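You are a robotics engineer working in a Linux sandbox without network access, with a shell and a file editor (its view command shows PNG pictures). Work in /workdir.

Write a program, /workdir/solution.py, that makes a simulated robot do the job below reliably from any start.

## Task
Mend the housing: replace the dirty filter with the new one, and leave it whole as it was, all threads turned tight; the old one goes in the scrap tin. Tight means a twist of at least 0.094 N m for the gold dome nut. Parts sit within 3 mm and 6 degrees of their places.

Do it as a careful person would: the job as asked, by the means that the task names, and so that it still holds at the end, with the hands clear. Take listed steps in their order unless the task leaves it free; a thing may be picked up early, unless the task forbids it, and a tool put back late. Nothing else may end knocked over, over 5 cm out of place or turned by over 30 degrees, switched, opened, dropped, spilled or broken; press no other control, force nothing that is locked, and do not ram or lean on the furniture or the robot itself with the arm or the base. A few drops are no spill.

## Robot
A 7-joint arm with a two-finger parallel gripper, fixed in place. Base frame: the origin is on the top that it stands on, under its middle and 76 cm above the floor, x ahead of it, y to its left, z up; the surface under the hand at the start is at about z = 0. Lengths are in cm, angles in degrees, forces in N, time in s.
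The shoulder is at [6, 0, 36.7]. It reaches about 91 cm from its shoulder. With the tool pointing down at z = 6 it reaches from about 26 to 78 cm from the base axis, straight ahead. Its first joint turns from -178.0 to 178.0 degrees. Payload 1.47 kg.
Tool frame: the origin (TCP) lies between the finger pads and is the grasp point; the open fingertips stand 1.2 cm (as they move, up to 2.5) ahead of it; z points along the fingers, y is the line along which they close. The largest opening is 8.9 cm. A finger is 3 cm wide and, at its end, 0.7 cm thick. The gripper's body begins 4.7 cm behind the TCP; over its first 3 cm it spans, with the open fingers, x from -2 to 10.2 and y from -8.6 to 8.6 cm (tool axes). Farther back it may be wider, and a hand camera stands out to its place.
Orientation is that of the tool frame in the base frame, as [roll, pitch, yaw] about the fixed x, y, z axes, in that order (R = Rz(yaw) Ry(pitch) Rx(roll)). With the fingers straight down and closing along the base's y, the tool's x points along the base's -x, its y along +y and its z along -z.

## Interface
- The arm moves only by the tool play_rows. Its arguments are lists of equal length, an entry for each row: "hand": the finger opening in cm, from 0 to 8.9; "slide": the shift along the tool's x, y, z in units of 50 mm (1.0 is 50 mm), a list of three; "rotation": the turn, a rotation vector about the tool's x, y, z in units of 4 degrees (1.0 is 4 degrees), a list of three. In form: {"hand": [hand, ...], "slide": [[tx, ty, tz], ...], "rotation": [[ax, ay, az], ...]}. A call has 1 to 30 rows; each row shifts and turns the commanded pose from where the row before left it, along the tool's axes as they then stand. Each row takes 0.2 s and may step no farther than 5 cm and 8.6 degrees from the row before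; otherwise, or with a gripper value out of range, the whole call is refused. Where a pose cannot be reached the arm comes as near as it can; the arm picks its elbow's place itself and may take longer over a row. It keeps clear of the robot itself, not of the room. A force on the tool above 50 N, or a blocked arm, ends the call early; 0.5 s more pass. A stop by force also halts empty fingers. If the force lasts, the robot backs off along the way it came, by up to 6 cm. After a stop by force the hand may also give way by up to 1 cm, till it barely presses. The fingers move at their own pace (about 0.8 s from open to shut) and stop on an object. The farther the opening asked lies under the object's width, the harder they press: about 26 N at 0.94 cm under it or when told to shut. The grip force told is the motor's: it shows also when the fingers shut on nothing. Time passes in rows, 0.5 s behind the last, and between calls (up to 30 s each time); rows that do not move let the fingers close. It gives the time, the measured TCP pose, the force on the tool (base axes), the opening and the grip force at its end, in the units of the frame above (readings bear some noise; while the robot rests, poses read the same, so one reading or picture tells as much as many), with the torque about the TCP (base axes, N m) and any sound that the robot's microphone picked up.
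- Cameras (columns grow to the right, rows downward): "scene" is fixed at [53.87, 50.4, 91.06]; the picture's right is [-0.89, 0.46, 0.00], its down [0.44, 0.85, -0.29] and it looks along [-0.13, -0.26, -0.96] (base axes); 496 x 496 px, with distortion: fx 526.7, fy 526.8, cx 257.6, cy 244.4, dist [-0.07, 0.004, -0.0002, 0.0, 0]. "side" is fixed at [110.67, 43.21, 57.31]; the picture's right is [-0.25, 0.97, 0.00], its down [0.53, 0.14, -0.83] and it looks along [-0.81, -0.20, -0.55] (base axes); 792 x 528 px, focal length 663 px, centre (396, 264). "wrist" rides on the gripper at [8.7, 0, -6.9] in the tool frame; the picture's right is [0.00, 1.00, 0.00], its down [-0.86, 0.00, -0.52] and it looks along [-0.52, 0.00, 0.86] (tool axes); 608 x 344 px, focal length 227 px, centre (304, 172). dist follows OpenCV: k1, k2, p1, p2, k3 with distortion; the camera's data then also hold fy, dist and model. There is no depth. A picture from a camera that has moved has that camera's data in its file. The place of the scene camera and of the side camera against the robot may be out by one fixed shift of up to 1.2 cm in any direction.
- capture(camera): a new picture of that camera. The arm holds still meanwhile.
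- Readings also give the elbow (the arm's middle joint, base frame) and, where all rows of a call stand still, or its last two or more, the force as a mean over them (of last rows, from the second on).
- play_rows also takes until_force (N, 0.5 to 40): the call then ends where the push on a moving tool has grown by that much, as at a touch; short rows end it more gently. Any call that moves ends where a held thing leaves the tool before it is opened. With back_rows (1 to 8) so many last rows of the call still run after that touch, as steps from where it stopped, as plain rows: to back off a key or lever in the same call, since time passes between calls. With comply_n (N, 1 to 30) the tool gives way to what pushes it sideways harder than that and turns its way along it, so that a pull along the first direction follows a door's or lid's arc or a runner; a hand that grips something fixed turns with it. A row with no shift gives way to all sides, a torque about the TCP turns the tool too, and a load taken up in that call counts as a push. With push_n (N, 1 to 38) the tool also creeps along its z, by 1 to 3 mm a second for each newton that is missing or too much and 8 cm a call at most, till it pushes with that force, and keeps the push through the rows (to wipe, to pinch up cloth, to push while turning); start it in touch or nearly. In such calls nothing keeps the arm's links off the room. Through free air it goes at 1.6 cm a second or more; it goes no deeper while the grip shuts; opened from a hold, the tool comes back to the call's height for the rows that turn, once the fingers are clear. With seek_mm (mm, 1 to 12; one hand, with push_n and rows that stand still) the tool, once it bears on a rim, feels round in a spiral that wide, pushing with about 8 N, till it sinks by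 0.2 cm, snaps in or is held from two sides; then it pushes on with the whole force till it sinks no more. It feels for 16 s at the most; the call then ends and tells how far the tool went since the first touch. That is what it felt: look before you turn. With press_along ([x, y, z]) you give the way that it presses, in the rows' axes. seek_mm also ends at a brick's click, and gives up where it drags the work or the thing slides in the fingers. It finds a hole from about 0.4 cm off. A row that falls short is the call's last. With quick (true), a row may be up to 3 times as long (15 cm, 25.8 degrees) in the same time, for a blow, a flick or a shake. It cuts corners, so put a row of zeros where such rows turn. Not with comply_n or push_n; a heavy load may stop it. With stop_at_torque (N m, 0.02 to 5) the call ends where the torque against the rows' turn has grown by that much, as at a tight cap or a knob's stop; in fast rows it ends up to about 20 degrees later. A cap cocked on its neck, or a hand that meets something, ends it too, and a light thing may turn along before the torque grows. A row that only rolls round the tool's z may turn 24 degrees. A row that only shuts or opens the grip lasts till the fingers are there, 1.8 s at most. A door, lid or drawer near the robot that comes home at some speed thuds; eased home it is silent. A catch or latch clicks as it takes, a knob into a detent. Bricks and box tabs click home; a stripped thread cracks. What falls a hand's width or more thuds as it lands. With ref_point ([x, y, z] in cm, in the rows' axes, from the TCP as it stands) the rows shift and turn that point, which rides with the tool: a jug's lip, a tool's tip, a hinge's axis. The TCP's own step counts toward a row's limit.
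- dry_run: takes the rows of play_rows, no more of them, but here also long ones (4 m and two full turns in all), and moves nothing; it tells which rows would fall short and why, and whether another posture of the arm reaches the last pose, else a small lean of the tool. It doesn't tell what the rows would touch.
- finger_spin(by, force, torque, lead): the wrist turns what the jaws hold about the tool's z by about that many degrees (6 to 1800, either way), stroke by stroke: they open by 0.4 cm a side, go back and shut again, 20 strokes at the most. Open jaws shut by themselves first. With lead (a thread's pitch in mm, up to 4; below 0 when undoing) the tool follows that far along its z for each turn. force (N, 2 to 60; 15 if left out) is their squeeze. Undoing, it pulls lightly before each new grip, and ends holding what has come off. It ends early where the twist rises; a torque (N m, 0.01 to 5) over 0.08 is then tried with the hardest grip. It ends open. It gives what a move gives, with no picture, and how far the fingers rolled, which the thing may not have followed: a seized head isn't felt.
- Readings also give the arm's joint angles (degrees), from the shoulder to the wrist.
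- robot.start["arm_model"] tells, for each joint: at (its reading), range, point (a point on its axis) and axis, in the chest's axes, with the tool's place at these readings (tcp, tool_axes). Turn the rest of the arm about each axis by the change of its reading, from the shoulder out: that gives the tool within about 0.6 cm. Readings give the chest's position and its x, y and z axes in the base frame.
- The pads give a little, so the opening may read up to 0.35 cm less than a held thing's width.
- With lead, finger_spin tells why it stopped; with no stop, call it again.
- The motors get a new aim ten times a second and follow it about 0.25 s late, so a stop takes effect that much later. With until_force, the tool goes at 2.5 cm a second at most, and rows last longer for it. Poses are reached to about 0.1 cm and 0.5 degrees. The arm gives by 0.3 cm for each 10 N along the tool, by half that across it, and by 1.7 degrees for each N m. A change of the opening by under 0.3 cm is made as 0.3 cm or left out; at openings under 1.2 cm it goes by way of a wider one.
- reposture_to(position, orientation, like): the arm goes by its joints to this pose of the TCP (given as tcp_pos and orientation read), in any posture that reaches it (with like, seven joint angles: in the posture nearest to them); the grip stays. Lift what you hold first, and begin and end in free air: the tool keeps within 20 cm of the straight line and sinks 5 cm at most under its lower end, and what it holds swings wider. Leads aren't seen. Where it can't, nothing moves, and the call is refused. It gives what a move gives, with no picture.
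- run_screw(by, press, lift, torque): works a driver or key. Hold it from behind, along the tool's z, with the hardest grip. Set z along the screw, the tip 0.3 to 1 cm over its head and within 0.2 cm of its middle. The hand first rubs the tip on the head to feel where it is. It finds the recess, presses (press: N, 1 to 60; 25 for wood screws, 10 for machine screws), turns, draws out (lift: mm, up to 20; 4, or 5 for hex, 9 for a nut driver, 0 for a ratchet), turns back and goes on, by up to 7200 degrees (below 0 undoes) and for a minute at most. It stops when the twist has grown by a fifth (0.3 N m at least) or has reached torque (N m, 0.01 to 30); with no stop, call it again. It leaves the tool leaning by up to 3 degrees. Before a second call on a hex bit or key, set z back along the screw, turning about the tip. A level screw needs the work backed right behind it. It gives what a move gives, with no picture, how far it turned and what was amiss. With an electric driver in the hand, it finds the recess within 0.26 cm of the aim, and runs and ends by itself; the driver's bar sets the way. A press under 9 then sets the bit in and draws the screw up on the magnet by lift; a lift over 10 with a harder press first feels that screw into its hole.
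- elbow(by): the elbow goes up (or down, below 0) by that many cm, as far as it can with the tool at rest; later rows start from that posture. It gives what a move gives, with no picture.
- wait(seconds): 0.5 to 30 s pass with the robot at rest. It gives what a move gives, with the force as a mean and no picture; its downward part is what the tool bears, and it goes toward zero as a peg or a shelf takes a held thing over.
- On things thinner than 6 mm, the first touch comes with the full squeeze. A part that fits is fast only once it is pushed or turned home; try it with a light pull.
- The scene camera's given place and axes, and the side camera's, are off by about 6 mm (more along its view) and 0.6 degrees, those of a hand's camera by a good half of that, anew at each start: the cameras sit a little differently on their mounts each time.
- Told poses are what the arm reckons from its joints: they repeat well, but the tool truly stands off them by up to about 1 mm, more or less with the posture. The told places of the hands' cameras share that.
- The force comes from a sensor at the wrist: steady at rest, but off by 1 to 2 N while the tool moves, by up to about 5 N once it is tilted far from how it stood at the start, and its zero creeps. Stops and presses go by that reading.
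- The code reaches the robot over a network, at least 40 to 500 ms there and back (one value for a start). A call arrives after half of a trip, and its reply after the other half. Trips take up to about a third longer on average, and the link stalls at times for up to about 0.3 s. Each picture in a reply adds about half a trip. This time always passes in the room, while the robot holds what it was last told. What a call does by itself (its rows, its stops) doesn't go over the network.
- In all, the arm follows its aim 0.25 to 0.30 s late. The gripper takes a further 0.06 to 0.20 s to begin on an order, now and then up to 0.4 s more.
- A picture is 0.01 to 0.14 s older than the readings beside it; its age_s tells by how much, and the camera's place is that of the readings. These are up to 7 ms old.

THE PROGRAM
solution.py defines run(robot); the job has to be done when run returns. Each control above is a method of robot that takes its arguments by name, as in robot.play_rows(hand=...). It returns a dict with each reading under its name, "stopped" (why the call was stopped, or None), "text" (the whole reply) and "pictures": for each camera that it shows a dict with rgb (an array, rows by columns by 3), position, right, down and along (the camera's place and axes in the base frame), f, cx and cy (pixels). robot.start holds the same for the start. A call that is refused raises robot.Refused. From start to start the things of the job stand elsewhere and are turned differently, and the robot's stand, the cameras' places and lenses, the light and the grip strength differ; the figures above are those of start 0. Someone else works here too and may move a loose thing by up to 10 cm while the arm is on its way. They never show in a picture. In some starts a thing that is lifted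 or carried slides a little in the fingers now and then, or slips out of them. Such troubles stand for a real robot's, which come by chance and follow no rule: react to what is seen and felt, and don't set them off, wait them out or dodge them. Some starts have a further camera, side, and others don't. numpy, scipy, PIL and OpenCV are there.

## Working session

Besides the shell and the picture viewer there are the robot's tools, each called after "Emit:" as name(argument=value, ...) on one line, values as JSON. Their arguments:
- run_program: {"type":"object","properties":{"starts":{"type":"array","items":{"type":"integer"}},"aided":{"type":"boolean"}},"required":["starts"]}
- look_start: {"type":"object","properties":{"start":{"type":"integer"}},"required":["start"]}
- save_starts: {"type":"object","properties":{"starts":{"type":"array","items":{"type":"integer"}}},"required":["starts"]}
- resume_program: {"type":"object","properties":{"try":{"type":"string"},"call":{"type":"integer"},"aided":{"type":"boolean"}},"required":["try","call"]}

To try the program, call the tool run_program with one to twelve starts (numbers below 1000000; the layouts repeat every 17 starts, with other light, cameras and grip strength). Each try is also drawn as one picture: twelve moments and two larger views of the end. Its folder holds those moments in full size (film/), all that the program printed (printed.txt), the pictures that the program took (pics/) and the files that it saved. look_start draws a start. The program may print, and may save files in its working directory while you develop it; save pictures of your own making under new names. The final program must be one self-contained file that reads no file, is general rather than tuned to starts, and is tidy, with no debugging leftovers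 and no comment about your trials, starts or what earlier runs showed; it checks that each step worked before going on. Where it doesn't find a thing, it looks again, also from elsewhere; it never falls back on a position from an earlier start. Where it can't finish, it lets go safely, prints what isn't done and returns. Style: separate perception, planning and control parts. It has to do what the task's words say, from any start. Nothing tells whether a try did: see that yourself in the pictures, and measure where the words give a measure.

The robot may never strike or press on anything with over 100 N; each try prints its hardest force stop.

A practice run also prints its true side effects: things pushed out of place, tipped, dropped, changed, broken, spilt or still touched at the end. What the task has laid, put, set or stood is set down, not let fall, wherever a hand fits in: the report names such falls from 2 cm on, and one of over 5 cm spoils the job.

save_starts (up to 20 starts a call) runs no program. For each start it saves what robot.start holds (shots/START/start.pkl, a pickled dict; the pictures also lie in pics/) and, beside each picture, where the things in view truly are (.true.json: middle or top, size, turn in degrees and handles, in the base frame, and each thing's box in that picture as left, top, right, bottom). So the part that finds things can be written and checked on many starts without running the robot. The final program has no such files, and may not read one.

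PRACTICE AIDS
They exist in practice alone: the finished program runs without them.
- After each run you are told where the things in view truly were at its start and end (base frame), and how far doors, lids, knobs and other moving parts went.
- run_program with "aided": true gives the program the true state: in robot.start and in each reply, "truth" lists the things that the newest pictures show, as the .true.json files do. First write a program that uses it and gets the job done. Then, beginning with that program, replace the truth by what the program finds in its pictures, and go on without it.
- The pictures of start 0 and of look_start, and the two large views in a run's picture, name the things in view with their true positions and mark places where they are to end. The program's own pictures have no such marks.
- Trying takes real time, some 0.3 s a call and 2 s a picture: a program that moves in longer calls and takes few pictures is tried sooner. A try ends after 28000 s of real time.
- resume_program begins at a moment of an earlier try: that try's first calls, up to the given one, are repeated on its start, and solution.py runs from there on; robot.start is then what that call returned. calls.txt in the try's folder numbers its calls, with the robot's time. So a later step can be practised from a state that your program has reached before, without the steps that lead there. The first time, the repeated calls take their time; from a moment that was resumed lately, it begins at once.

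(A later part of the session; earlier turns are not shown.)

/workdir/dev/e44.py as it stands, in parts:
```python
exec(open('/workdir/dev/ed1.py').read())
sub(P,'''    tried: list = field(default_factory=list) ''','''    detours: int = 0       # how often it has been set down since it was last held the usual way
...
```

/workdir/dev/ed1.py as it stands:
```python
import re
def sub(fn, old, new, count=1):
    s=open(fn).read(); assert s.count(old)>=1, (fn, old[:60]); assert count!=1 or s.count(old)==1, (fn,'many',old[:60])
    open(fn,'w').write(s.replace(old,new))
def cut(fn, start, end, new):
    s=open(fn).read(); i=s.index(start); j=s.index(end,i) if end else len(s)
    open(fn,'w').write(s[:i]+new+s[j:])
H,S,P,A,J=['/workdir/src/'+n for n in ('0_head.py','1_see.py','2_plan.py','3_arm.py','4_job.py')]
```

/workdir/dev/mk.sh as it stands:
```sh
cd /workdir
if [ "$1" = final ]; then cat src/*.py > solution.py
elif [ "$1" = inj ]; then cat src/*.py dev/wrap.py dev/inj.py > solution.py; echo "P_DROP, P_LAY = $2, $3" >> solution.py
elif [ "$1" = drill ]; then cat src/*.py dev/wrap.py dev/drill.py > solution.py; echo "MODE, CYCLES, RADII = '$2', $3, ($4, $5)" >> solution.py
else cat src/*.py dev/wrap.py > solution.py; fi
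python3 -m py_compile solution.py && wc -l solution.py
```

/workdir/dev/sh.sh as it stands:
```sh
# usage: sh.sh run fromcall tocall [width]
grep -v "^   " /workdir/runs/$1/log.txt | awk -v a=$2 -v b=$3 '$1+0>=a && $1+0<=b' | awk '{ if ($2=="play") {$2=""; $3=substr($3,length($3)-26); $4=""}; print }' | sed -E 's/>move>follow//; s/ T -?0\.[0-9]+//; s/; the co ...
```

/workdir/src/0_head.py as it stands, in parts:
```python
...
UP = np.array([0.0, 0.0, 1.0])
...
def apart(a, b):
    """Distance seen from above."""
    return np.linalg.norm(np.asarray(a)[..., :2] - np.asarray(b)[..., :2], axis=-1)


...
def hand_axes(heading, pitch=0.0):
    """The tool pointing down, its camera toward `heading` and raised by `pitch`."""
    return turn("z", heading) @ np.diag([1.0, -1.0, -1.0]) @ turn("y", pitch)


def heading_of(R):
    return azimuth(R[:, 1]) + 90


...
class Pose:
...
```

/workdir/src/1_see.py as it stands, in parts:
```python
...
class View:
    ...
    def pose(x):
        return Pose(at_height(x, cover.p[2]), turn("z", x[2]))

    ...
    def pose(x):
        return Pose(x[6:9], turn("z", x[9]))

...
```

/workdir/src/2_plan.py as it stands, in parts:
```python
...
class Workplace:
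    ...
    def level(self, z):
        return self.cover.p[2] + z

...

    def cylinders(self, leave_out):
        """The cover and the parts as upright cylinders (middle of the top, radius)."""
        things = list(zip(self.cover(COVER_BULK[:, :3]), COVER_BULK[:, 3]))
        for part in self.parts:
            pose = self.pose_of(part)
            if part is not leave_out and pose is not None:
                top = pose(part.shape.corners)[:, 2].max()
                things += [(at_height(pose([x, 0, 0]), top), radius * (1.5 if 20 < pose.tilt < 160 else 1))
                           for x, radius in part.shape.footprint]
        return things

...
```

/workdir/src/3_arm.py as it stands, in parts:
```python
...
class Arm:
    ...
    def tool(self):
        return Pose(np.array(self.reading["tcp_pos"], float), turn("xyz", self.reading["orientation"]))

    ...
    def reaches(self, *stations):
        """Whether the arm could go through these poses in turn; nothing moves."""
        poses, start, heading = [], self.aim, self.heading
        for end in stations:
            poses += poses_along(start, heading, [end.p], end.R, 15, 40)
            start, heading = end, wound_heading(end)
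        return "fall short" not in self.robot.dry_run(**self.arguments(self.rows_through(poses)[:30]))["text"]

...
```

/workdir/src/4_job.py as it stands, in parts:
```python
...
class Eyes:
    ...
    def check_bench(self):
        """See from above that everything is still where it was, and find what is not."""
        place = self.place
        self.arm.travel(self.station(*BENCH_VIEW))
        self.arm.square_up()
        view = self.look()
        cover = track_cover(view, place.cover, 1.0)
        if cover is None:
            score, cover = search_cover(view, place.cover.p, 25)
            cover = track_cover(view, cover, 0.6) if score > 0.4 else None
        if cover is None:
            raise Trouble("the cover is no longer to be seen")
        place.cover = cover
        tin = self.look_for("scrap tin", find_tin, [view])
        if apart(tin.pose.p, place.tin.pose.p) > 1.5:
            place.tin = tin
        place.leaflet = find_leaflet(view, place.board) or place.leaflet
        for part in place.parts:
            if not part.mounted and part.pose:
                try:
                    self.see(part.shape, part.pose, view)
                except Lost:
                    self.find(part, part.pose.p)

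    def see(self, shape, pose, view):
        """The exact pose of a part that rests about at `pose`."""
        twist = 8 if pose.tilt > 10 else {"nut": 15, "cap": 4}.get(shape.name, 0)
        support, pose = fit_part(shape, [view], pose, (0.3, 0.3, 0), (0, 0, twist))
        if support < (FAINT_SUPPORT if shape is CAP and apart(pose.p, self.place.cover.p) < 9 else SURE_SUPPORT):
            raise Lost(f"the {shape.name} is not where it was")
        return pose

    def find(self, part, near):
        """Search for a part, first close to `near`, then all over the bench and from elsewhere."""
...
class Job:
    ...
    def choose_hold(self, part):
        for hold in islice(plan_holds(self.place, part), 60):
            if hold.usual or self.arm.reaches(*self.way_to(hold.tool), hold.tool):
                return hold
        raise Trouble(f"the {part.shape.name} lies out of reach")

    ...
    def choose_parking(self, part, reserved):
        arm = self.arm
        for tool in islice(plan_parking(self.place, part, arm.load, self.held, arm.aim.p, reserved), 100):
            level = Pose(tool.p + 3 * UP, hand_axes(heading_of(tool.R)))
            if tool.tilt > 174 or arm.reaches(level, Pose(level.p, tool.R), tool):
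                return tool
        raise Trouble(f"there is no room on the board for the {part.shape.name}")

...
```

Emit:
run_program(starts=[1,2,4,5], aided=true)

```text
start 1: the program ran to its end; ended at 1200 s after 634 calls; force stops 0; side effects: none; picture: runs/034_start1/film.png
truly, at the start (base frame, cm): new filter middle [28.2, 21.6, 3.2], turned -158.0 degrees; filter housing cap middle [41.2, 19.0, 6.6], turned 180.0 degrees; gold dome nut middle [44.8, 19.0, 8.2], turned 180.0 degrees; gold dome nut middle [37.6, 19.0, 8.2], turned 180.0 degrees; scrap top [64.3, 24.0, 1.6], turned 180.0 degrees; filter parts board middle [44.0, 20.0, 0.7], turned 180.0 degrees; engine side cover middle [47.4, 19.0, 4.9], turned 180.0 degrees; filter leaflet middle [44.0, -4.0, 13.3], turned 180.0 degrees
truly, at the end (base frame, cm): new filter middle [28.6, 22.1, 3.2], turned -162.0 degrees; filter housing cap middle [41.9, 27.5, 3.0], turned -7.0 degrees; gold dome nut middle [41.2, 29.4, 2.0], turned 3.0 degrees; gold dome nut middle [32.4, 25.3, 2.0], turned -60.0 degrees; dirty filter middle [41.1, 19.2, 5.0], turned -179.0 degrees; scrap top [64.3, 24.0, 1.6], turned 180.0 degrees; scrap tin middle [64.3, 24.0, 2.7], turned 180.0 degrees; engine side cover middle [47.3, 19.0, 4.9], turned 180.0 degrees; filter parts board middle [44.0, 20.0, 0.7], turned 180.0 degrees; filter leaflet middle [44.0, -4.0, 13.3], turned 180.0 degrees
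truly, parts that move: main bearing ring turns from 0 (shut) to 360 (open) degrees: 0 at the start, 0 to 0 on the way, 0 at the end; connecting rod turns from 0 (shut) to 360 (open) degrees: 0 at the start, 0 to 0 on the way, 0 at the end
#0 call 216 drop from [ 1.2 -0.4  8.8] -> ['[-1.1 -9.1 -0.6] t175']
Beginning again, as -.
   hold cap at [-1.1 -9.2 -0.7] t180 awk46 c6 w5.2 h122 r-0 p0 
Beginning again, as the arm fell short (out of reach).
   hold cap at [-20.6   1.4  -0.7] t180 awk45 c0 w5.2 h30 r0 p0 
   hold cap at [-16.6   8.6  -0.7] t180 awk39 c0 w5.2 h-37 r0 p65 
Beginning again, as the cap is not where it was.
   hold cap at [-17.5  -0.9  -0.7] t0 awk38 c0 w1.78 h29 r-0 p-18 
#1 call 418 drop from [-3.7 -1.4  8.8] -> ['[-10.4  -2.8  -0.7] t180']
Beginning again, as -.
   hold cap at [-10.4  -2.7  -0.7] t180 awk49 c0 w5.2 h84 r-0 p0 
   hold cap at [-16.6   8.7  -0.7] t180 awk39 c0 w5.2 h-22 r-0 p65 
   hold cap at [-15.7   6.4  -0.7] t0 awk35 c0 w1.78 h63 r-0 p0 
#2 call 571 drop from [0.5 0.4 8.8] -> ['[0.8 8.4 0.3] t160']
Beginning again, as -.
FAILED the nut is nowhere to be seen

start 2: the program ran to its end; ended at 1319 s after 671 calls; force stops 0; side effects: none; picture: runs/034_start2/film.png
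truly, at the start (base frame, cm): new filter middle [30.3, 24.8, 3.2], turned -52.0 degrees; filter housing cap middle [41.2, 19.0, 6.6], turned 180.0 degrees; gold dome nut middle [44.8, 19.0, 8.2], turned 180.0 degrees; gold dome nut middle [37.6, 19.0, 8.2], turned 180.0 degrees; scrap top [64.3, 24.0, 1.6], turned 180.0 degrees; engine side cover middle [47.4, 19.0, 4.9], turned 180.0 degrees; filter leaflet middle [44.7, -3.4, 13.3], turned 179.0 degrees; filter parts board middle [44.0, 20.0, 0.7], turned 180.0 degrees; scrap tin middle [64.3, 24.0, 2.7], turned 180.0 degrees
truly, at the end (base frame, cm): new filter middle [31.5, 24.2, 3.2], turned -52.0 degrees; filter housing cap middle [30.9, 13.6, 2.0], turned 30.0 degrees; gold dome nut middle [41.4, 27.8, 2.0], turned 0.0 degrees; gold dome nut middle [27.0, 20.0, 2.0], turned -60.0 degrees; dirty filter middle [41.1, 19.0, 5.0], turned 179.0 degrees; scrap top [64.3, 24.0, 1.6], turned 180.0 degrees; filter parts board middle [44.0, 20.0, 0.7], turned 180.0 degrees; engine side cover middle [47.4, 19.0, 4.9], turned 180.0 degrees; filter leaflet middle [44.7, -3.4, 13.3], turned 179.0 degrees; scrap tin middle [64.3, 24.0, 2.7], turned 180.0 degrees; connecting rod middle [43.9, -29.1, 9.1], turned to 0.0 degrees (shut 0.0, open 360.0)
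truly, parts that move: connecting rod turns from 0 (shut) to 360 (open) degrees: 0 at the start, 0 to 0 on the way, 0 at the end
#0 call 215 drop from [-1.1  1.4  8.7] -> ['[-4.6  7.9 -0.5] t180']
Beginning again, as -.
   hold cap at [-4.8  8.  -0.7] t180 awk46 c8 w5.2 h-10 r0 p0 
   hold cap at [-18.    6.3  -0.7] t180 awk39 c0 w5.2 h-63 r0 p65 
   hold cap at [-15.9   5.4  -0.7] t0 awk35 c6 w1.78 h41 r-0 p0 
#1 call 355 drop from [1.1 0.7 8.8] -> ['[-3.5  8.5 -0.5] t176']
Beginning again, as -.
   hold cap at [-3.6  8.6 -0.7] t180 awk50 c18 w5.2 h-6 r-0 p0 
   hold cap at [-17.9   6.3  -0.7] t180 awk46 c0 w1.78 h-55 r0 p65 
Beginning again, as the arm fell short (out of reach).
Beginning again, as the arm fell short (out of reach).
   hold cap at [-20.    3.   -0.7] t0 awk25 c0 w5.2 h133 r-0 p0 
#2 call 551 drop from [-2.1  1.3  8.7] -> ['[-5.2  7.3 -0.5] t180']
Beginning again, as -.
   hold cap at [-5.2  7.3 -0.5] t180 awk60 c4 w1.78 h72 r-0 p0 
   hold cap at [-18.1   7.6  -0.7] t180 awk39 c0 w5.2 h-71 r0 p65 
   hold cap at [-16.1   6.3  -0.7] t0 awk26 c7 w5.2 h10 r-0 p0 
drill done

start 4: the program ran to its end; ended at 1275 s after 571 calls; force stops 0; side effects: none; picture: runs/034_start4/film.png
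truly, at the start (base frame, cm): new filter middle [33.0, 25.4, 3.2], turned -91.0 degrees; filter housing cap middle [41.2, 19.0, 6.6], turned 180.0 degrees; gold dome nut middle [44.8, 19.0, 8.2], turned 180.0 degrees; gold dome nut middle [37.6, 19.0, 8.2], turned 180.0 degrees; scrap top [64.3, 24.0, 1.6], turned 180.0 degrees; filter leaflet middle [44.0, -4.0, 13.3], turned 180.0 degrees; engine side cover middle [47.4, 19.0, 4.9], turned 180.0 degrees; filter parts board middle [44.0, 20.0, 0.7], turned 180.0 degrees; scrap tin middle [64.3, 24.0, 2.7], turned 180.0 degrees
truly, at the end (base frame, cm): new filter middle [33.0, 25.4, 3.2], turned -91.0 degrees; filter housing cap middle [29.9, 16.0, 2.0], turned -120.0 degrees; gold dome nut middle [41.4, 27.7, 2.1], turned 120.0 degrees; gold dome nut middle [27.0, 25.1, 2.0], turned 60.0 degrees; dirty filter middle [41.0, 18.9, 5.0], turned -180.0 degrees; scrap top [64.3, 24.0, 1.6], turned 180.0 degrees; filter parts board middle [44.0, 20.0, 0.7], turned 180.0 degrees; engine side cover middle [47.2, 18.9, 4.9], turned -180.0 degrees; filter leaflet middle [44.2, -5.7, 13.3], turned -179.0 degrees; scrap tin middle [64.3, 24.0, 2.7], turned 180.0 degrees
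#0 call 204 drop from [ 0.4 -3.6  8.8] -> ['[  5.7 -10.2  -0.7] t175']
Beginning again, as -.
   hold cap at [  5.7 -10.2  -0.7] t180 awk46 c0 w5.2 h86 r-0 p0 
   hold cap at [-13.8  -1.5  -0.7] t180 awk46 c3 w1.78 h-65 r0 p65 
Beginning again, as the cap slipped out of the fingers.
   hold cap at [-14.3  -0.7  -0.7] t180 awk46 c6 w1.78 h-66 r0 p65 
#1 call 345 drop from [ 0.9 -2.1  8.8] -> ['[  2.5 -10.9  -0.9] t154']
Beginning again, as -.
   drag cap at [  2.5 -11.   -0.9] t156 awk40 c20 w0.0 h90 r-0 p0 [ 0.  -2.6]
   drag cap at [  2.5 -11.1  -1. ] t158 awk40 c5 w0.0 h90 r-0 p0 [ 0.  -2.6]
   drag cap at [  2.5 -11.1  -1. ] t158 awk40 c4 w0.0 h90 r-0 p0 [ 0.  -2.6]
   hold cap at [  2.5 -11.1  -1. ] t158 awk40 c23 w5.2 h-130 r-13 p45 
#2 call 506 drop from [-3.5 -0.6  8.8] -> ['[-4.3 -0.1  3.9] t63']
Beginning again, as -.
   hold cap at [-4.3 -0.2  3.8] t62 awk30 c2 w5.2 h26 r9 p0 
drill done

start 5: the program ran to its end; ended at 651 s after 372 calls; force stops 0; side effects: none; picture: runs/034_start5/film.png
truly, at the start (base frame, cm): new filter middle [31.2, 11.2, 3.2], turned 100.0 degrees; filter housing cap middle [41.2, 19.0, 6.6], turned 180.0 degrees; gold dome nut middle [44.8, 19.0, 8.2], turned 180.0 degrees; gold dome nut middle [37.6, 19.0, 8.2], turned 180.0 degrees; scrap top [64.3, 24.0, 1.6], turned 180.0 degrees; filter leaflet middle [44.0, -4.0, 13.3], turned 180.0 degrees; main bearing ring middle [47.6, -28.2, 12.6], turned to 0.0 degrees (shut 0.0, open 360.0); crankshaft middle [47.6, -28.2, 12.3], turned 180.0 degrees; connecting rod middle [43.9, -29.1, 9.1], turned to 0.0 degrees (shut 0.0, open 360.0); flywheel rotor middle [47.6, -28.2, 2.6], turned 180.0 degrees; cylinder head middle [64.3, -26.7, 4.6], turned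 177.0 degrees; engine side cover middle [47.4, 19.0, 4.9], turned 180.0 degrees; clutch bolt middle [41.4, -38.1, 4.4], turned -170.0 degrees; clutch bolt middle [37.8, -38.7, 4.4], turned -170.0 degrees; worn clutch spring middle [41.4, -38.1, 2.9], turned -170.0 degrees; crumpled paper wrapper middle [56.3, -35.1, 1.2], its own corners [[59.1, -33.4, 1.6], [53.5, -33.1, 0.6], [53.5, -36.6, 0.9], [58.7, -37.0, 2.2]], 66% lying open
truly, at the end (base frame, cm): new filter middle [31.2, 11.2, 3.2], turned 100.0 degrees; filter housing cap middle [41.7, 26.8, 3.2], turned 156.0 degrees; gold dome nut middle [41.1, 27.9, 2.0], turned 120.0 degrees; gold dome nut middle [34.2, 27.8, 2.0], turned -28.0 degrees; dirty filter middle [40.9, 19.0, 5.0], turned -177.0 degrees; scrap top [64.3, 24.0, 1.6], turned 180.0 degrees; engine side cover middle [47.1, 19.0, 4.9], turned -180.0 degrees; filter parts board middle [44.0, 20.0, 0.7], turned 180.0 degrees; filter leaflet middle [44.0, -4.0, 13.3], turned 180.0 degrees; scrap tin middle [64.3, 24.0, 2.7], turned 180.0 degrees
truly, parts that move: main bearing ring turns from 0 (shut) to 360 (open) degrees: 0 at the start, 0 to 0 on the way, 0 at the end; connecting rod turns from 0 (shut) to 360 (open) degrees: 0 at the start, 0 to 0 on the way, 0 at the end; lifter bearing ring turns from 0 (shut) to 360 (open) degrees: 0 at the start, 0 to 0 on the way, 0 at the end
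#0 call 215 drop from [-0.5  0.7  8.7] -> ['[-3.   9.2 -0.4] t177']
Beginning again, as -.
   hold cap at [-3.2  9.3 -0.7] t180 awk49 c6 w5.2 h-29 r0 p0 
   hold cap at [-11.5   5.2  -0.7] t180 awk46 c0 w1.78 h-60 r0 p65 
#1 call 331 drop from [0.6 0.9 8.7] -> ['[0.9 7.9 0.6] t154']
Beginning again, as -.
FAILED the nut is nowhere to be seen
```

```bash
cd /workdir && for r in 034_start1 034_start2; do grep -n "out of reach" runs/$r/log.txt | cut -d: -f2 | cut -d' ' -f1 | tr '\n' ' '; echo; done; sh dev/sh.sh 034_start1 236 250 200; echo; n=$(grep "out of reach" runs/034_start2/log.txt | head -1 | cut -d' ' -f1); sh dev/sh.sh 034_start2 $((n-6)) $((n+22)) 170
```

```text
242 243 244 245 246 247 
447 448 449 450 451 452 474 475 476 
236  ch_round>settle  [39.79,9.91,7.52] [179.9,0.2,121.5] F [-0.7,0.4,0.0] w 6.47 g0 J [16,14,0,153,-1,13,-104]
237  _round>approach  [39.78,9.93,3.6] [179.9,0.2,121.5] F [-0.8,0.1,-0.1] w 6.47 g0 J [16,23,0,151,-2,6,-104]
238  nsfer>take>grip>set_fingers  [39.84,9.96,3.64] [179.7,0.2,121.5] F [0.5,1.4,2.3] w 5.19 g28 J [16,23,0,151,-2,6,-104]
239  fer>take>move_z  [39.84,9.95,4.38] [179.9,0.2,121.5] F [-0.9,0.4,-1.0] w 5.19 g28 J [16,22,0,151,-2,7,-104]
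240  park>carry>rise  [39.82,9.9,6.1] [-179.9,-0.1,121.5] F [-0.6,0.2,-0.6] w 5.19 g28 J [15,18,1,152,-2,11,-104]
241  rearrange>park>carry>follow  [21.0,19.09,5.56] [-179.9,0.0,120.5] F [-0.6,0.3,-0.8] w 5.19 g28 J [53,10,2,172,9,-2,-75]
242  rearrange>park>carry>follow  [20.54,20.48,4.98] [-179.9,0.0,120.5] F [-0.7,0.1,-0.7] w 5.19 g28 J [56,12,2,170,10,-2,-73] OOR: row 4 (row 4: the arm would meet the robot's body; short by 0.3 cm a
243  ge>park>carry>follow>follow  [20.53,20.47,5.0] [-179.9,0.0,120.5] F [-0.7,0.2,-0.6] w 5.19 g28 J [56,12,2,170,10,-2,-73] OOR: row 1 (row 1: the arm would meet the robot's body; short by 0.8 cm an
244  >carry>follow>follow>follow  [20.54,20.47,5.0] [-179.9,0.0,120.5] F [-0.7,0.1,-0.6] w 5.19 g28 J [56,12,2,170,10,-2,-73] OOR: row 1 (row 1: the arm would meet the robot's body; short by 0.8 cm an
245  rearrange>park>carry>follow  [20.54,20.59,5.0] [-179.9,0.0,120.5] F [-0.7,0.1,-0.7] w 5.19 g28 J [56,12,2,170,10,-2,-73] OOR: row 1 (row 1: the arm would meet the robot's body; short by 0.7 cm an
246  ge>park>carry>follow>follow  [20.53,20.58,5.0] [-179.9,0.0,120.5] F [-0.6,0.1,-0.7] w 5.19 g28 J [56,12,2,170,10,-2,-73] OOR: row 1 (row 1: the arm would meet the robot's body; short by 0.6 cm an
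247  >carry>follow>follow>follow  [20.53,20.59,5.01] [-179.9,0.0,120.5] F [-0.8,0.1,-0.7] w 5.19 g28 J [56,12,2,170,10,-2,-73] OOR: row 1 (row 1: the arm would meet the robot's body; short by 0.6 cm a
248  ecover>withdraw>set_fingers  [20.53,20.59,5.0] [-179.9,0.0,120.6] F [-0.6,0.1,0.1] w 6.53 g0 J [56,12,2,170,10,-2,-73]
249  withdraw>move_z  [20.53,20.57,7.96] [-180.0,0.0,120.6] F [-0.6,0.4,-0.3] w 6.53 g0 J [64,2,-9,172,2,6,-67]
250  ecover>withdraw  [20.51,20.55,13.66] [179.9,0.0,120.5] F [-0.8,0.0,-0.2] w 6.53 g0 J [62,-18,-9,173,-7,25,-61]

441  ch_round>settle  [25.52,27.39,7.63] [179.9,0.2,124.4] F [-0.1,0.2,0.2] w 7.01 g0 J [67,12,-10,156,9,12,-76]
442  e>reach_round>settle>follow  [25.48,27.28,7.68] [179.9,0.2,124.4] F [-0.1,0.3,0.5] w 7.01 g0 J [67,12,-10,156,9,12,-76]
443  _round>approach  [25.46,27.27,3.66] [179.9,0.2,124.3] F [-0.7,-0.2,0.3] w 7.01 g0 J [61,22,-3,154,13,4,-80]
444  nsfer>take>grip>set_fingers  [25.44,27.25,3.67] [179.9,0.2,124.3] F [-0.3,-0.2,0.9] w 5.21 g28 J [61,22,-3,154,13,4,-80]
445  fer>take>move_z  [25.46,27.31,4.44] [180.0,0.2,124.3] F [-0.3,0.8,-0.5] w 5.21 g28 J [62,20,-4,154,13,6,-79]
446  park>carry>rise  [25.49,27.29,8.4] [179.9,0.2,124.3] F [-0.4,0.2,-1.0] w 5.21 g28 J [66,10,-10,156,7,14,-75]
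447  r>deliver>park>carry>follow  [21.12,22.02,4.92] [179.9,0.0,87.9] F [-0.6,0.3,-0.4] w 5.21 g28 J [62,14,0,166,26,0,-51] OOR: row 14 (row 14: the arm would meet the ro
448  er>park>carry>follow>follow  [21.12,22.03,4.92] [179.9,0.0,88.0] F [-0.3,0.6,-0.8] w 5.21 g27 J [62,14,0,166,26,0,-51] OOR: row 1 (row 1: the arm would meet the robo
449  >carry>follow>follow>follow  [21.12,22.03,4.92] [179.9,0.0,88.0] F [-0.4,0.4,-0.8] w 5.21 g27 J [62,14,0,166,26,0,-51] OOR: row 1 (row 1: the arm would meet the robo
450  rearrange>park>carry>follow  [21.12,22.03,4.92] [179.9,0.0,88.0] F [-0.2,0.2,-0.3] w 5.21 g28 J [62,14,0,166,26,0,-51] OOR: row 1 (row 1: the arm would meet the robo
451  ge>park>carry>follow>follow  [21.12,22.03,4.92] [179.9,0.0,88.0] F [-0.1,0.9,-0.8] w 5.21 g27 J [62,14,0,166,26,0,-51] OOR: row 1 (row 1: the arm would meet the robo
452  >carry>follow>follow>follow  [21.12,22.03,4.92] [179.9,0.0,88.0] F [-0.4,0.6,-0.8] w 5.21 g28 J [62,14,0,166,26,0,-51] OOR: row 1 (row 1: the arm would meet the robo
453  ecover>withdraw>set_fingers  [21.13,22.03,4.92] [179.9,0.0,88.0] F [-0.3,0.8,0.0] w 7.04 g0 J [62,14,0,166,26,0,-51]
454  withdraw>move_z  [21.11,21.98,7.91] [179.9,0.0,88.0] F [-0.7,0.1,0.3] w 7.04 g0 J [79,4,-20,169,10,7,-40]
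455  ecover>withdraw  [21.1,22.03,13.69] [179.8,-0.1,88.0] F [-0.4,0.4,0.0] w 7.04 g0 J [82,-16,-32,169,-20,25,-19]
456  nch>travel>rise  [21.04,21.97,25.74] [179.8,-0.1,87.9] F [0.0,0.7,0.7] w 7.04 g0 J [80,-41,-24,161,-18,58,-17]
457  ck_bench>travel  [40.19,21.03,25.76] [-179.9,0.3,90.2] F [-0.5,0.6,0.1] w 7.04 g0 J [82,-11,-49,137,-11,51,-50]
458 PIC 46 nut [41.4,27.8,2.0] y0 t0 ; nut [27.0,20.0,2.0] y-60 t0 ; dir [41.1,19.0,5.0] y179 t0
459  er>recover>find>set_fingers  [40.14,21.03,25.75] [-180.0,0.3,90.2] F [-0.6,0.6,0.1] w 8.87 g0 J [81,-12,-48,137,-12,51,-50]
460  >look_at>travel  [21.06,21.0,25.68] [179.8,0.2,90.1] F [0.0,0.4,0.2] w 8.87 g0 J [79,-43,-24,162,-19,60,-20]
461  >look_at>travel  [21.13,21.0,17.75] [-180.0,0.4,90.2] F [-0.5,0.4,0.5] w 8.87 g0 J [78,-29,-29,169,-22,39,-20]
462 PIC 47 nut [41.4,27.8,2.0] y0 t0 ; nut [27.0,20.0,2.0] y-60 t0 ; dir [41.1,19.0,5.0] y179 t0
463  >look_at>travel  [20.01,22.02,17.68] [179.8,0.2,-0.2] F [-0.5,0.5,0.0] w 8.87 g0 J [65,-26,-9,169,-6,37,62]
464 PIC 48 nut [41.4,27.8,2.0] y0 t0 ; nut [27.0,20.0,2.0] y-60 t0 ; dir [41.1,19.0,5.0] y179 t0
465  nch>travel>rise  [20.07,22.06,25.78] [180.0,0.0,-0.1] F [-0.2,0.4,0.7] w 8.87 g0 J [65,-39,-8,162,-6,57,62]
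466  ck_bench>travel  [40.19,21.03,25.79] [-179.8,0.3,89.9] F [-0.2,0.5,0.0] w 8.87 g0 J [82,-12,-49,137,-11,51,-49]
467 PIC 49 nut [41.4,27.8,2.0] y0 t0 ; nut [27.0,20.0,2.0] y-60 t0 ; dir [41.1,19.0,5.0] y179 t0
468  >take>come_near>set_fingers  [40.14,21.03,25.76] [-179.9,0.3,89.8] F [-0.6,0.3,0.1] w 7.01 g0 J [82,-12,-49,137,-12,51,-49]
469  ome_near>travel  [21.01,21.99,25.73] [179.7,0.2,88.0] F [-0.8,0.5,0.1] w 7.01 g0 J [79,-40,-23,161,-18,58,-17]
```

```bash
cd /workdir && cat > dev/e45.py <<'EOF'
exec(open('/workdir/dev/ed1.py').read())
sub(J,'''            level = Pose(tool.p + 3 * UP, hand_axes(heading_of(tool.R)))
            if tool.tilt > 174 or arm.reaches(level, Pose(level.p, tool.R), tool):''','''            level = Pose(tool.p + UP, hand_axes(heading_of(tool.R)))
            if arm.reaches(level, Pose(level.p, tool.R), tool):''')
sub(J,'if hold.usual or self.arm.reaches(','if part.mounted or self.arm.reaches(')
sub(J,'''        for part in place.parts:
            if not part.mounted and part.pose:
                try:
                    self.see(part.shape, part.pose, view)
                except Lost:
                    self.find(part, part.pose.p)
''','''        loose = [part for part in place.parts if not part.mounted]
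        if all(part.pose for part in loose):        # a part that has fallen is to be found first
            for part in loose:
                try:
                    self.see(part.shape, part.pose, view)
                except Lost:
                    if not place.is_covered(part):
                        self.find(part, part.pose.p)
''')
sub(P,'''    def cylinders(self, leave_out):''','''    def is_covered(self, part):
        """Whether another loose part lies over this one."""
        return any(apart(other.pose.p, part.pose.p) < 4 and other.pose.p[2] > part.pose.p[2] + 0.3
                   for other in self.parts if not other.mounted)

    def cylinders(self, leave_out):''')
EOF
python3 dev/e45.py && sh dev/mk.sh drill cap 3 0.5 4.0
```

```text
2013 solution.py
```

Emit:
run_program(starts=[1,5,10,12], aided=true)

```text
start 1: the program ran to its end; ended at 1211 s after 652 calls; force stops 0; side effects: none; picture: runs/035_start1/film.png
truly, at the start (base frame, cm): new filter middle [28.2, 21.6, 3.2], turned -158.0 degrees; filter housing cap middle [41.2, 19.0, 6.6], turned 180.0 degrees; gold dome nut middle [44.8, 19.0, 8.2], turned 180.0 degrees; gold dome nut middle [37.6, 19.0, 8.2], turned 180.0 degrees; scrap top [64.3, 24.0, 1.6], turned 180.0 degrees; filter parts board middle [44.0, 20.0, 0.7], turned 180.0 degrees; engine side cover middle [47.4, 19.0, 4.9], turned 180.0 degrees; filter leaflet middle [44.0, -4.0, 13.3], turned 180.0 degrees
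truly, at the end (base frame, cm): new filter middle [27.8, 21.3, 3.2], turned -160.0 degrees; filter housing cap middle [24.6, 27.9, 2.0], turned 0.0 degrees; gold dome nut middle [41.3, 29.7, 2.0], turned -6.0 degrees; gold dome nut middle [32.3, 25.3, 2.0], turned -60.0 degrees; dirty filter middle [41.2, 19.1, 5.0], turned 179.0 degrees; scrap top [64.3, 24.0, 1.6], turned 180.0 degrees; filter parts board middle [44.0, 20.0, 0.7], turned 180.0 degrees; engine side cover middle [47.3, 19.1, 4.9], turned 180.0 degrees; filter leaflet middle [44.0, -4.0, 13.3], turned 180.0 degrees; scrap tin middle [64.3, 24.0, 2.7], turned 180.0 degrees
truly, parts that move: main bearing ring turns from 0 (shut) to 360 (open) degrees: 0 at the start, 0 to 0 on the way, 0 at the end; connecting rod turns from 0 (shut) to 360 (open) degrees: 0 at the start, 0 to 0 on the way, 0 at the end
#0 call 217 drop from [ 1.2 -0.4  8.8] -> ['[-1.6 -9.6 -0.6] t175']
Beginning again, as -.
   hold cap at [-1.7 -9.6 -0.7] t180 awk46 c1 w5.2 h113 r-0 p0 
Beginning again, as the arm fell short (out of reach).
   hold cap at [-20.8  -1.2  -0.7] t180 awk50 c1 w5.2 h4 r0 p-18 
   hold cap at [-16.5   8.6  -0.7] t180 awk39 c0 w5.2 h-44 r0 p65 
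#1 call 367 drop from [-3.7 -1.4  8.7] -> ['[-8.8  1.2 -0.7] t180']
Beginning again, as -.
   hold cap at [-8.8  1.2 -0.7] t180 awk55 c16 w1.78 h79 r-0 p0 
   hold cap at [-16.5   8.6  -0.7] t180 awk39 c0 w5.2 h-42 r0 p65 
Beginning again, as the cap slipped out of the fingers.
#2 call 506 drop from [0.5 0.4 8.7] -> ['[0.7 7.9 0.2] t163']
Beginning again, as -.
   hold cap at [0.7 8.  0.1] t168 awk57 c0 w1.78 h-12 r9 p0 
   hold cap at [-16.7   8.4  -0.7] t180 awk39 c0 w5.2 h-21 r-0 p65 
   hold cap at [-15.7   6.1  -0.7] t0 awk35 c0 w1.78 h49 r-0 p0 
drill done

start 5: the program ran to its end; ended at 786 s after 423 calls; force stops 0; side effects: none; picture: runs/035_start5/film.png
truly, at the start (base frame, cm): new filter middle [31.2, 11.2, 3.2], turned 100.0 degrees; filter housing cap middle [41.2, 19.0, 6.6], turned 180.0 degrees; gold dome nut middle [44.8, 19.0, 8.2], turned 180.0 degrees; gold dome nut middle [37.6, 19.0, 8.2], turned 180.0 degrees; scrap top [64.3, 24.0, 1.6], turned 180.0 degrees; filter leaflet middle [44.0, -4.0, 13.3], turned 180.0 degrees; main bearing ring middle [47.6, -28.2, 12.6], turned to 0.0 degrees (shut 0.0, open 360.0); crankshaft middle [47.6, -28.2, 12.3], turned 180.0 degrees; connecting rod middle [43.9, -29.1, 9.1], turned to 0.0 degrees (shut 0.0, open 360.0); flywheel rotor middle [47.6, -28.2, 2.6], turned 180.0 degrees; cylinder head middle [64.3, -26.7, 4.6], turned 177.0 degrees; engine side cover middle [47.4, 19.0, 4.9], turned 180.0 degrees; clutch bolt middle [41.4, -38.1, 4.4], turned -170.0 degrees; clutch bolt middle [37.8, -38.7, 4.4], turned -170.0 degrees; worn clutch spring middle [41.4, -38.1, 2.9], turned -170.0 degrees; crumpled paper wrapper middle [56.3, -35.1, 1.2], its own corners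 [[59.1, -33.4, 1.6], [53.5, -33.1, 0.6], [53.5, -36.6, 0.9], [58.7, -37.0, 2.2]], 66% lying open
truly, at the end (base frame, cm): new filter middle [31.2, 11.2, 3.2], turned 100.0 degrees; filter housing cap middle [44.9, 19.8, 6.7], turned 126.0 degrees; gold dome nut middle [41.4, 27.8, 2.0], turned 0.0 degrees; gold dome nut middle [33.3, 30.1, 2.0], turned 57.0 degrees; dirty filter middle [41.1, 19.0, 5.0], turned 176.0 degrees; scrap top [64.3, 24.0, 1.6], turned 180.0 degrees; scrap tin middle [64.3, 24.0, 2.7], turned 180.0 degrees; engine side cover middle [47.3, 19.0, 4.9], turned -180.0 degrees; filter parts board middle [44.0, 20.0, 0.7], turned 180.0 degrees; filter leaflet middle [44.0, -4.0, 13.3], turned 180.0 degrees
truly, parts that move: main bearing ring turns from 0 (shut) to 360 (open) degrees: 0 at the start, 0 to 0 on the way, 0 at the end; connecting rod turns from 0 (shut) to 360 (open) degrees: 0 at the start, 0 to 0 on the way, 0 at the end; lifter bearing ring turns from 0 (shut) to 360 (open) degrees: 0 at the start, 0 to 0 on the way, 0 at the end
#0 call 222 drop from [-0.5  0.7  8.8] -> ['[-4.5  6.6 -0.4] t180']
Beginning again, as -.
   hold cap at [-4.7  6.5 -0.5] t180 awk46 c5 w5.2 h-36 r-0 p0 
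   hold cap at [-10.    6.3  -0.7] t180 awk35 c5 w5.2 h-75 r0 p65 
Beginning again, as the cap slipped out of the fingers.
#2 call 393 drop from [3.4 1.2 8.8] -> ['[3.9 0.9 4.1] t62']
Beginning again, as -.
FAILED the cap is nowhere to be seen

start 10: the program ran to its end; ended at 1153 s after 538 calls; force stops 0; side effects: none; picture: runs/035_start10/film.png
truly, at the start (base frame, cm): new filter middle [34.6, 9.6, 3.2], turned -133.0 degrees; filter housing cap middle [46.2, 4.0, 6.6], turned 180.0 degrees; gold dome nut middle [49.8, 4.0, 8.2], turned 180.0 degrees; gold dome nut middle [42.6, 4.0, 8.2], turned 180.0 degrees; scrap top [69.3, 9.0, 1.6], turned 180.0 degrees; filter leaflet middle [46.7, -18.8, 13.3], turned 179.0 degrees; main bearing ring middle [52.6, -43.2, 12.6], turned to 0.0 degrees (shut 0.0, open 360.0); connecting rod middle [48.9, -44.1, 9.1], turned to 0.0 degrees (shut 0.0, open 360.0); crankshaft middle [52.6, -43.2, 12.3], turned 180.0 degrees; lower bearing ring middle [52.6, -43.2, 5.6], turned to 0.0 degrees (shut 0.0, open 360.0); flywheel rotor middle [52.6, -43.2, 2.6], turned 180.0 degrees; clutch bolt middle [42.8, -53.7, 4.4], turned -170.0 degrees; clutch bolt middle [46.4, -53.1, 4.4], turned -170.0 degrees; lifter bearing ring middle [44.9, -55.2, 4.7], turned to 0.0 degrees (shut 0.0, open 360.0); clutch lifter plate middle [44.8, -55.2, 4.7], turned -170.0 degrees; worn clutch spring middle [42.8, -53.7, 2.9], turned -170.0 degrees
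truly, at the end (base frame, cm): new filter middle [33.1, 9.9, 3.2], turned -117.0 degrees; filter housing cap middle [32.8, 2.0, 2.0], turned 120.0 degrees; gold dome nut middle [65.9, -1.5, 2.0], turned -90.0 degrees; gold dome nut middle [37.5, 14.0, 2.0], turned -63.0 degrees; dirty filter middle [46.1, 4.0, 5.0], turned 180.0 degrees; scrap top [69.3, 9.0, 1.6], turned 180.0 degrees; filter parts board middle [49.0, 5.0, 0.7], turned 180.0 degrees; engine side cover middle [52.4, 4.0, 4.9], turned 180.0 degrees; filter leaflet middle [46.7, -18.8, 13.3], turned 179.0 degrees; scrap tin middle [69.3, 9.0, 2.7], turned 180.0 degrees
truly, parts that move: main bearing ring turns from 0 (shut) to 360 (open) degrees: 0 at the start, 0 to 0 on the way, 0 at the end; connecting rod turns from 0 (shut) to 360 (open) degrees: 0 at the start, 0 to 0 on the way, 0 at the end; lower bearing ring turns from 0 (shut) to 360 (open) degrees: 0 at the start, 0 to 0 on the way, 0 at the end; lifter bearing ring turns from 0 (shut) to 360 (open) degrees: 0 at the start, 0 to 0 on the way, 0 at the end
#0 call 220 drop from [-2.4  2.9  8.8] -> ['[-5.7  8.1 -0.5] t175']
Beginning again, as -.
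   hold cap at [-5.8  8.1 -0.7] t180 awk46 c6 w5.2 h-12 r-0 p0 
   hold cap at [-15.3  -1.7  -0.7] t180 awk125 c0 w5.2 h84 r-0 p0 
   hold cap at [-14.1  -1.8  -0.7] t180 awk205 c1 w5.2 h-68 r0 p0 
   hold cap at [-12.8  -1.7  -0.7] t180 awk39 c131 w5.2 h-82 r0 p65 
Beginning again, as the hand met something.
   hold cap at [-12.8  -1.7  -0.7] t180 awk39 c131 w5.2 h-82 r0 p65 
Beginning again, as the hand met something.
   hold cap at [-12.8  -1.7  -0.7] t180 awk286 c0 w5.2 h-60 r0 p0 
   hold cap at [-13.3  -2.   -0.7] t180 awk39 c131 w5.2 h-82 r0 p65 
Beginning again, as the hand met something.
   hold cap at [-13.3  -2.   -0.7] t180 awk39 c131 w5.2 h-82 r0 p65 
Beginning again, as the hand met something.
   hold cap at [-13.3  -2.   -0.7] t180 awk46 c198 w1.78 h-80 r0 p65 
Beginning again, as the hand met something.
   hold cap at [-13.3  -2.   -0.7] t180 awk39 c131 w5.2 h-60 r0 p65 
Beginning again, as the hand met something.
   hold cap at [-13.3  -2.   -0.7] t180 awk46 c198 w1.78 h-80 r0 p65 
Beginning again, as the hand met something.
   hold cap at [-13.3  -2.   -0.7] t180 awk39 c131 w5.2 h-60 r0 p65 
Beginning again, as the hand met something.
   hold cap at [-13.4  -2.   -0.7] t180 awk39 c260 w5.2 h-82 r0 p65 
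Beginning again, as the hand met something.
FAILED the cap is not in its place after 14 attempts

start 12: the program ran to its end; ended at 844 s after 401 calls; force stops 0; side effects: none; picture: runs/035_start12/film.png
truly, at the start (base frame, cm): new filter middle [35.0, 31.8, 3.2], turned 7.0 degrees; filter housing cap middle [51.2, 29.0, 6.6], turned 180.0 degrees; gold dome nut middle [54.8, 29.0, 8.2], turned -180.0 degrees; gold dome nut middle [47.6, 29.0, 8.2], turned -180.0 degrees; scrap top [74.3, 34.0, 1.6], turned 180.0 degrees; filter leaflet middle [52.8, 6.9, 13.3], turned 179.0 degrees; main bearing ring middle [57.6, -18.2, 12.6], turned to 0.0 degrees (shut 0.0, open 360.0); engine side cover middle [57.4, 29.0, 4.9], turned -180.0 degrees; crankshaft middle [57.6, -18.2, 12.3], turned 180.0 degrees; connecting rod middle [53.9, -19.1, 9.1], turned to 0.0 degrees (shut 0.0, open 360.0); filter parts board middle [54.0, 30.0, 0.7], turned 180.0 degrees; flywheel rotor middle [57.6, -18.2, 2.6], turned 180.0 degrees; cylinder head middle [74.3, -16.7, 4.6], turned 177.0 degrees; scrap tin middle [74.3, 34.0, 2.7], turned 180.0 degrees; clutch bolt middle [51.4, -28.1, 4.4], turned -170.0 degrees; clutch bolt middle [47.8, -28.7, 4.4], turned -170.0 degrees
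truly, at the end (base frame, cm): new filter middle [35.0, 31.8, 3.2], turned 7.0 degrees; filter housing cap middle [34.5, 23.4, 2.0], turned 172.0 degrees; gold dome nut middle [43.5, 37.9, 2.0], turned -30.0 degrees; gold dome nut middle [42.2, 32.7, 2.0], turned 120.0 degrees; dirty filter middle [51.1, 29.0, 5.0], turned 179.0 degrees; scrap top [74.3, 34.0, 1.6], turned 180.0 degrees; engine side cover middle [57.3, 29.1, 4.9], turned 180.0 degrees; filter parts board middle [54.0, 30.0, 0.7], turned 180.0 degrees; filter leaflet middle [52.8, 6.9, 13.3], turned 179.0 degrees; scrap tin middle [74.3, 34.0, 2.7], turned 180.0 degrees
truly, parts that move: main bearing ring turns from 0 (shut) to 360 (open) degrees: 0 at the start, 0 to 0 on the way, 0 at the end; connecting rod turns from 0 (shut) to 360 (open) degrees: 0 at the start, 0 to 0 on the way, 0 at the end
#0 call 213 drop from [ 0.5 -1.8  8.8] -> ['[ 2.4 -4.6  2.9] t91']
Beginning again, as -.
   hold cap at [ 2.2 -4.9  2.8] t89 awk33 c2 w1.78 h-7 r-6 p0 
#1 call 300 drop from [-1.4 -2.2  8.8] -> ['[-3.  -7.4  0.1] t160']
Beginning again, as -.
   hold cap at [-3.  -7.3  0. ] t164 awk57 c1 w5.2 h127 r-14 p-18 
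   hold cap at [-16.6  -5.7  -0.7] t180 awk39 c6 w5.2 h-8 r-0 p65 
Beginning again, as the arm fell short (out of reach).
Beginning again, as the arm fell short (out of reach).
Beginning again, as the arm fell short (out of reach).
Beginning again, as the arm fell short (out of reach).
Beginning again, as the arm fell short (out of reach).
Beginning again, as the arm fell short (out of reach).
Beginning again, as the arm fell short (out of reach).
Beginning again, as the arm fell short (out of reach).
Beginning again, as the arm fell short (out of reach).
Beginning again, as the arm fell short (out of reach).
Beginning again, as the arm fell short (out of reach).
Beginning again, as the arm fell short (out of reach).
FAILED the cap is not in its place after 14 attempts
```

```bash
cd /workdir && n=$(grep "out of reach" runs/035_start12/log.txt | head -1 | cut -d' ' -f1); sh dev/sh.sh 035_start12 $((n-9)) $((n+9)) 230; tail -3 runs/035_start12/log.txt | cut -c1-330; echo; n=$(grep "out of reach" runs/035_start1/log.txt | head -1 | cut -d' ' -f1); sh dev/sh.sh 035_start1 $((n-4)) $((n)) 230
```

```text
338  >look_at>travel  [33.2,23.42,17.66] [180.0,-0.2,0.0] F [-0.3,0.1,-0.9] w 8.88 g0 J [28,-5,13,151,2,34,39]
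339 PIC 33 nut [43.5,37.9,2.0] y-30 t0 ; nut [42.2,32.7,2.0] y120 t0 ; dir [51.1,29.0,5.0] y179 t0
340  nch>travel>rise  [33.14,23.44,25.7] [-179.9,0.0,0.1] F [-0.5,0.3,-0.9] w 8.88 g0 J [28,-16,13,146,5,50,37]
341  ck_bench>travel  [49.96,31.12,25.71] [-179.8,0.2,90.0] F [-0.4,0.1,-0.8] w 8.88 g0 J [25,17,11,107,-4,56,-52]
342 PIC 34 nut [43.5,37.9,2.0] y-30 t0 ; nut [42.2,32.7,2.0] y120 t0 ; dir [51.1,29.0,5.0] y179 t0
343 dry every row is in reach
344  >take>come_near>set_fingers  [49.92,31.12,25.71] [-179.9,0.2,89.8] F [-0.6,0.2,-0.6] w 6.47 g0 J [25,17,11,107,-4,56,-52]
345  ome_near>travel  [29.41,24.09,25.74] [179.7,-64.9,-7.6] F [-0.5,0.0,-1.1] w 6.47 g0 J [49,30,43,150,96,-85,-6]
346  ome_near>travel  [29.41,24.0,20.16] [179.5,-65.0,-7.5] F [-0.4,0.0,-1.0] w 6.47 g0 J [64,38,28,149,93,-81,4]
347  e_near>approach  [29.41,24.06,9.24] [179.6,-64.9,-7.5] F [-0.3,0.0,-1.0] w 6.47 g0 J [77,59,13,139,88,-76,18] OOR: row 12 (row 12: the arm would meet the robot's body; short by 1.0 cm and 0.0 degrees)
348  approach>follow  [29.42,24.06,9.26] [179.6,-64.9,-7.5] F [-0.2,0.1,-0.9] w 6.47 g0 J [77,59,13,139,88,-76,18] OOR: row 1 (row 1: the arm would meet the robot's body; short by 1.0 cm and 0.0 degrees)
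349  h>follow>follow  [29.42,24.06,9.26] [179.6,-64.9,-7.5] F [-0.3,0.1,-1.0] w 6.47 g0 J [77,59,13,139,88,-76,18] OOR: row 1 (row 1: the arm would meet the robot's body; short by 1.0 cm and 0.0 degrees)
350  ecover>withdraw  [26.69,24.45,10.6] [179.6,-64.9,-7.5] F [-0.3,0.2,-1.1] w 6.47 g0 J [79,57,17,140,92,-78,17]
351  ecover>withdraw  [26.69,24.44,13.57] [179.6,-64.9,-7.5] F [-0.3,0.0,-1.3] w 6.47 g0 J [78,51,19,143,95,-78,14]
352  ecover>withdraw  [26.69,24.45,13.8] [-179.6,-0.3,-7.5] F [-0.5,0.2,-0.9] w 6.47 g0 J [11,24,48,131,149,-36,-90]
353  nch>travel>rise  [26.63,24.33,25.76] [-179.7,-0.3,-7.5] F [-0.2,0.1,-1.0] w 6.47 g0 J [-10,10,65,124,169,-52,-110]
354  ck_bench>travel  [46.22,30.04,25.82] [-179.7,-0.3,74.9] F [-0.9,0.5,-0.7] w 6.47 g0 J [0,73,92,78,106,-95,-176] OOR: row 12 (row 12: joint 6,7 at its end (1 is at the shoulder); short by 0.4 cm and 1.0 degrees)
355  h>travel>follow  [46.19,30.03,25.8] [-180.0,-0.2,74.8] F [-0.5,0.3,-0.8] w 6.47 g0 J [0,73,91,78,106,-95,-176] OOR: row 1 (row 1: joint 6,7 at its end (1 is at the shoulder); short by 1.3 cm and 5.0 degrees)
356  l>follow>follow  [46.18,30.02,25.77] [179.6,-0.5,74.8] F [-0.5,0.3,-0.8] w 6.47 g0 J [0,73,91,79,106,-94,-175] OOR: row 1 (row 1: joint 6,7 at its end (1 is at the shoulder); short by 1.3 cm and 5.0 degrees)
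400 play ecover>check_bench>travel>move>follow>follow 842.5 [45.13, 30.0, 25.55] [179.9, 0.0, 77.5] F [-0.5, 0.2, -0.9] T -0.01 w 6.47 g0 J [-1, 73, 92, 82, 106, -95, -175] out of reach, approached as far as the arm can: row 1 (row 1: joint 6, 7 at its end (1 is at the shoulder); short by 2.5 cm and 6.0 degrees)
401 play check_bench>travel>move>follow>follow>follow 843.7 [45.15, 30.01, 25.44] [179.5, -0.2, 78.0] F [-0.4, 0.2, -0.8] T -0.02 w 6.47 g0 J [-1, 73, 92, 82, 106, -94, -176] out of reach, approached as far as the arm can: row 1 (row 1: joint 6, 7 at its end (1 is at the shoulder); short by 2.5 cm and 6.0 degrees)
mount [-0.097  0.042  0.263 -0.003  0.009 -0.003]

239  nsfer>take>grip>set_fingers  [39.4,9.64,3.67] [179.7,-0.2,113.2] F [0.9,0.9,1.3] w 5.19 g28 J [15,23,1,152,-1,5,-97]
240  fer>take>move_z  [39.33,9.62,4.4] [179.9,-0.2,113.2] F [-0.7,0.6,-0.7] w 5.19 g28 J [15,21,1,152,-1,6,-96]
241 dry every row is in reach
242  park>carry>rise  [39.29,9.56,6.12] [179.9,-0.2,113.2] F [-0.9,0.2,-1.3] w 5.19 g28 J [14,17,1,153,-1,10,-97]
243  rearrange>park>carry>follow  [20.75,17.9,4.92] [179.9,0.1,117.5] F [-0.6,0.4,-0.8] w 5.19 g28 J [50,11,3,174,8,-5,-73] OOR: row 26 (row 26: the arm would meet the robot's body; short by 0.7 cm and 0.0 degrees)
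```

```bash
cd /workdir && sed -n '/INJ 2/,$p' runs/035_start5/log.txt | grep "PIC\|fit cap [23] 0.[2-9]" | sed -E 's/new [^;]*;//; s/; nut.*//' | awk '/PIC/ || ($5+0>43.8 && $5+0<46) || (substr($5,2)+0>43.8 && substr($5,2)+0<46)' | cut -c1-130 | head -20
```

```text
398 PIC 37 _drill>transfer>recover>check_bench>look  cap [44.9, 19.8, 6.7] y126 t62 
402 PIC 38 fer>recover>find>search_closely>look_at>look  cap [44.9, 19.8, 6.7] y126 t62 
404 PIC 39 fer>recover>find>search_closely>look_at>look  cap [44.9, 19.8, 6.7] y126 t62 
406 PIC 40 fer>recover>find>search_closely>look_at>look  cap [44.9, 19.8, 6.7] y126 t62 
   fit cap 3 0.21 [44.41 20.12  4.61] y 53.6 t 73.6 from [44.41 20.1   4.59]
   fit cap 3 0.2 [44.35 20.24  4.37] y 35.7 t 99.2 from [44.41 20.5   4.59]
408 PIC 41 fer>recover>find>search_closely>look_at>look  cap [44.9, 19.8, 6.7] y126 t62 
410 PIC 42 fer>recover>find>search_closely>look_at>look  cap [44.9, 19.8, 6.7] y126 t62 
413 PIC 43 _drill>transfer>recover>find>look_at>look  cap [44.9, 19.8, 6.7] y126 t62 
415 PIC 44 _drill>transfer>recover>find>look_at>look  cap [44.9, 19.8, 6.7] y126 t62 
417 PIC 45 _drill>transfer>recover>find>look_at>look  cap [44.9, 19.8, 6.7] y126 t62 
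419 PIC 46 _drill>transfer>recover>find>look_at>look  cap [44.9, 19.8, 6.7] y126 t62 
421 PIC 47 _drill>transfer>recover>find>look_at>look  cap [44.9, 19.8, 6.7] y126 t62 
423 PIC 48 _drill>transfer>recover>find>look_at>look  cap [44.9, 19.8, 6.7] y126 t62 
```

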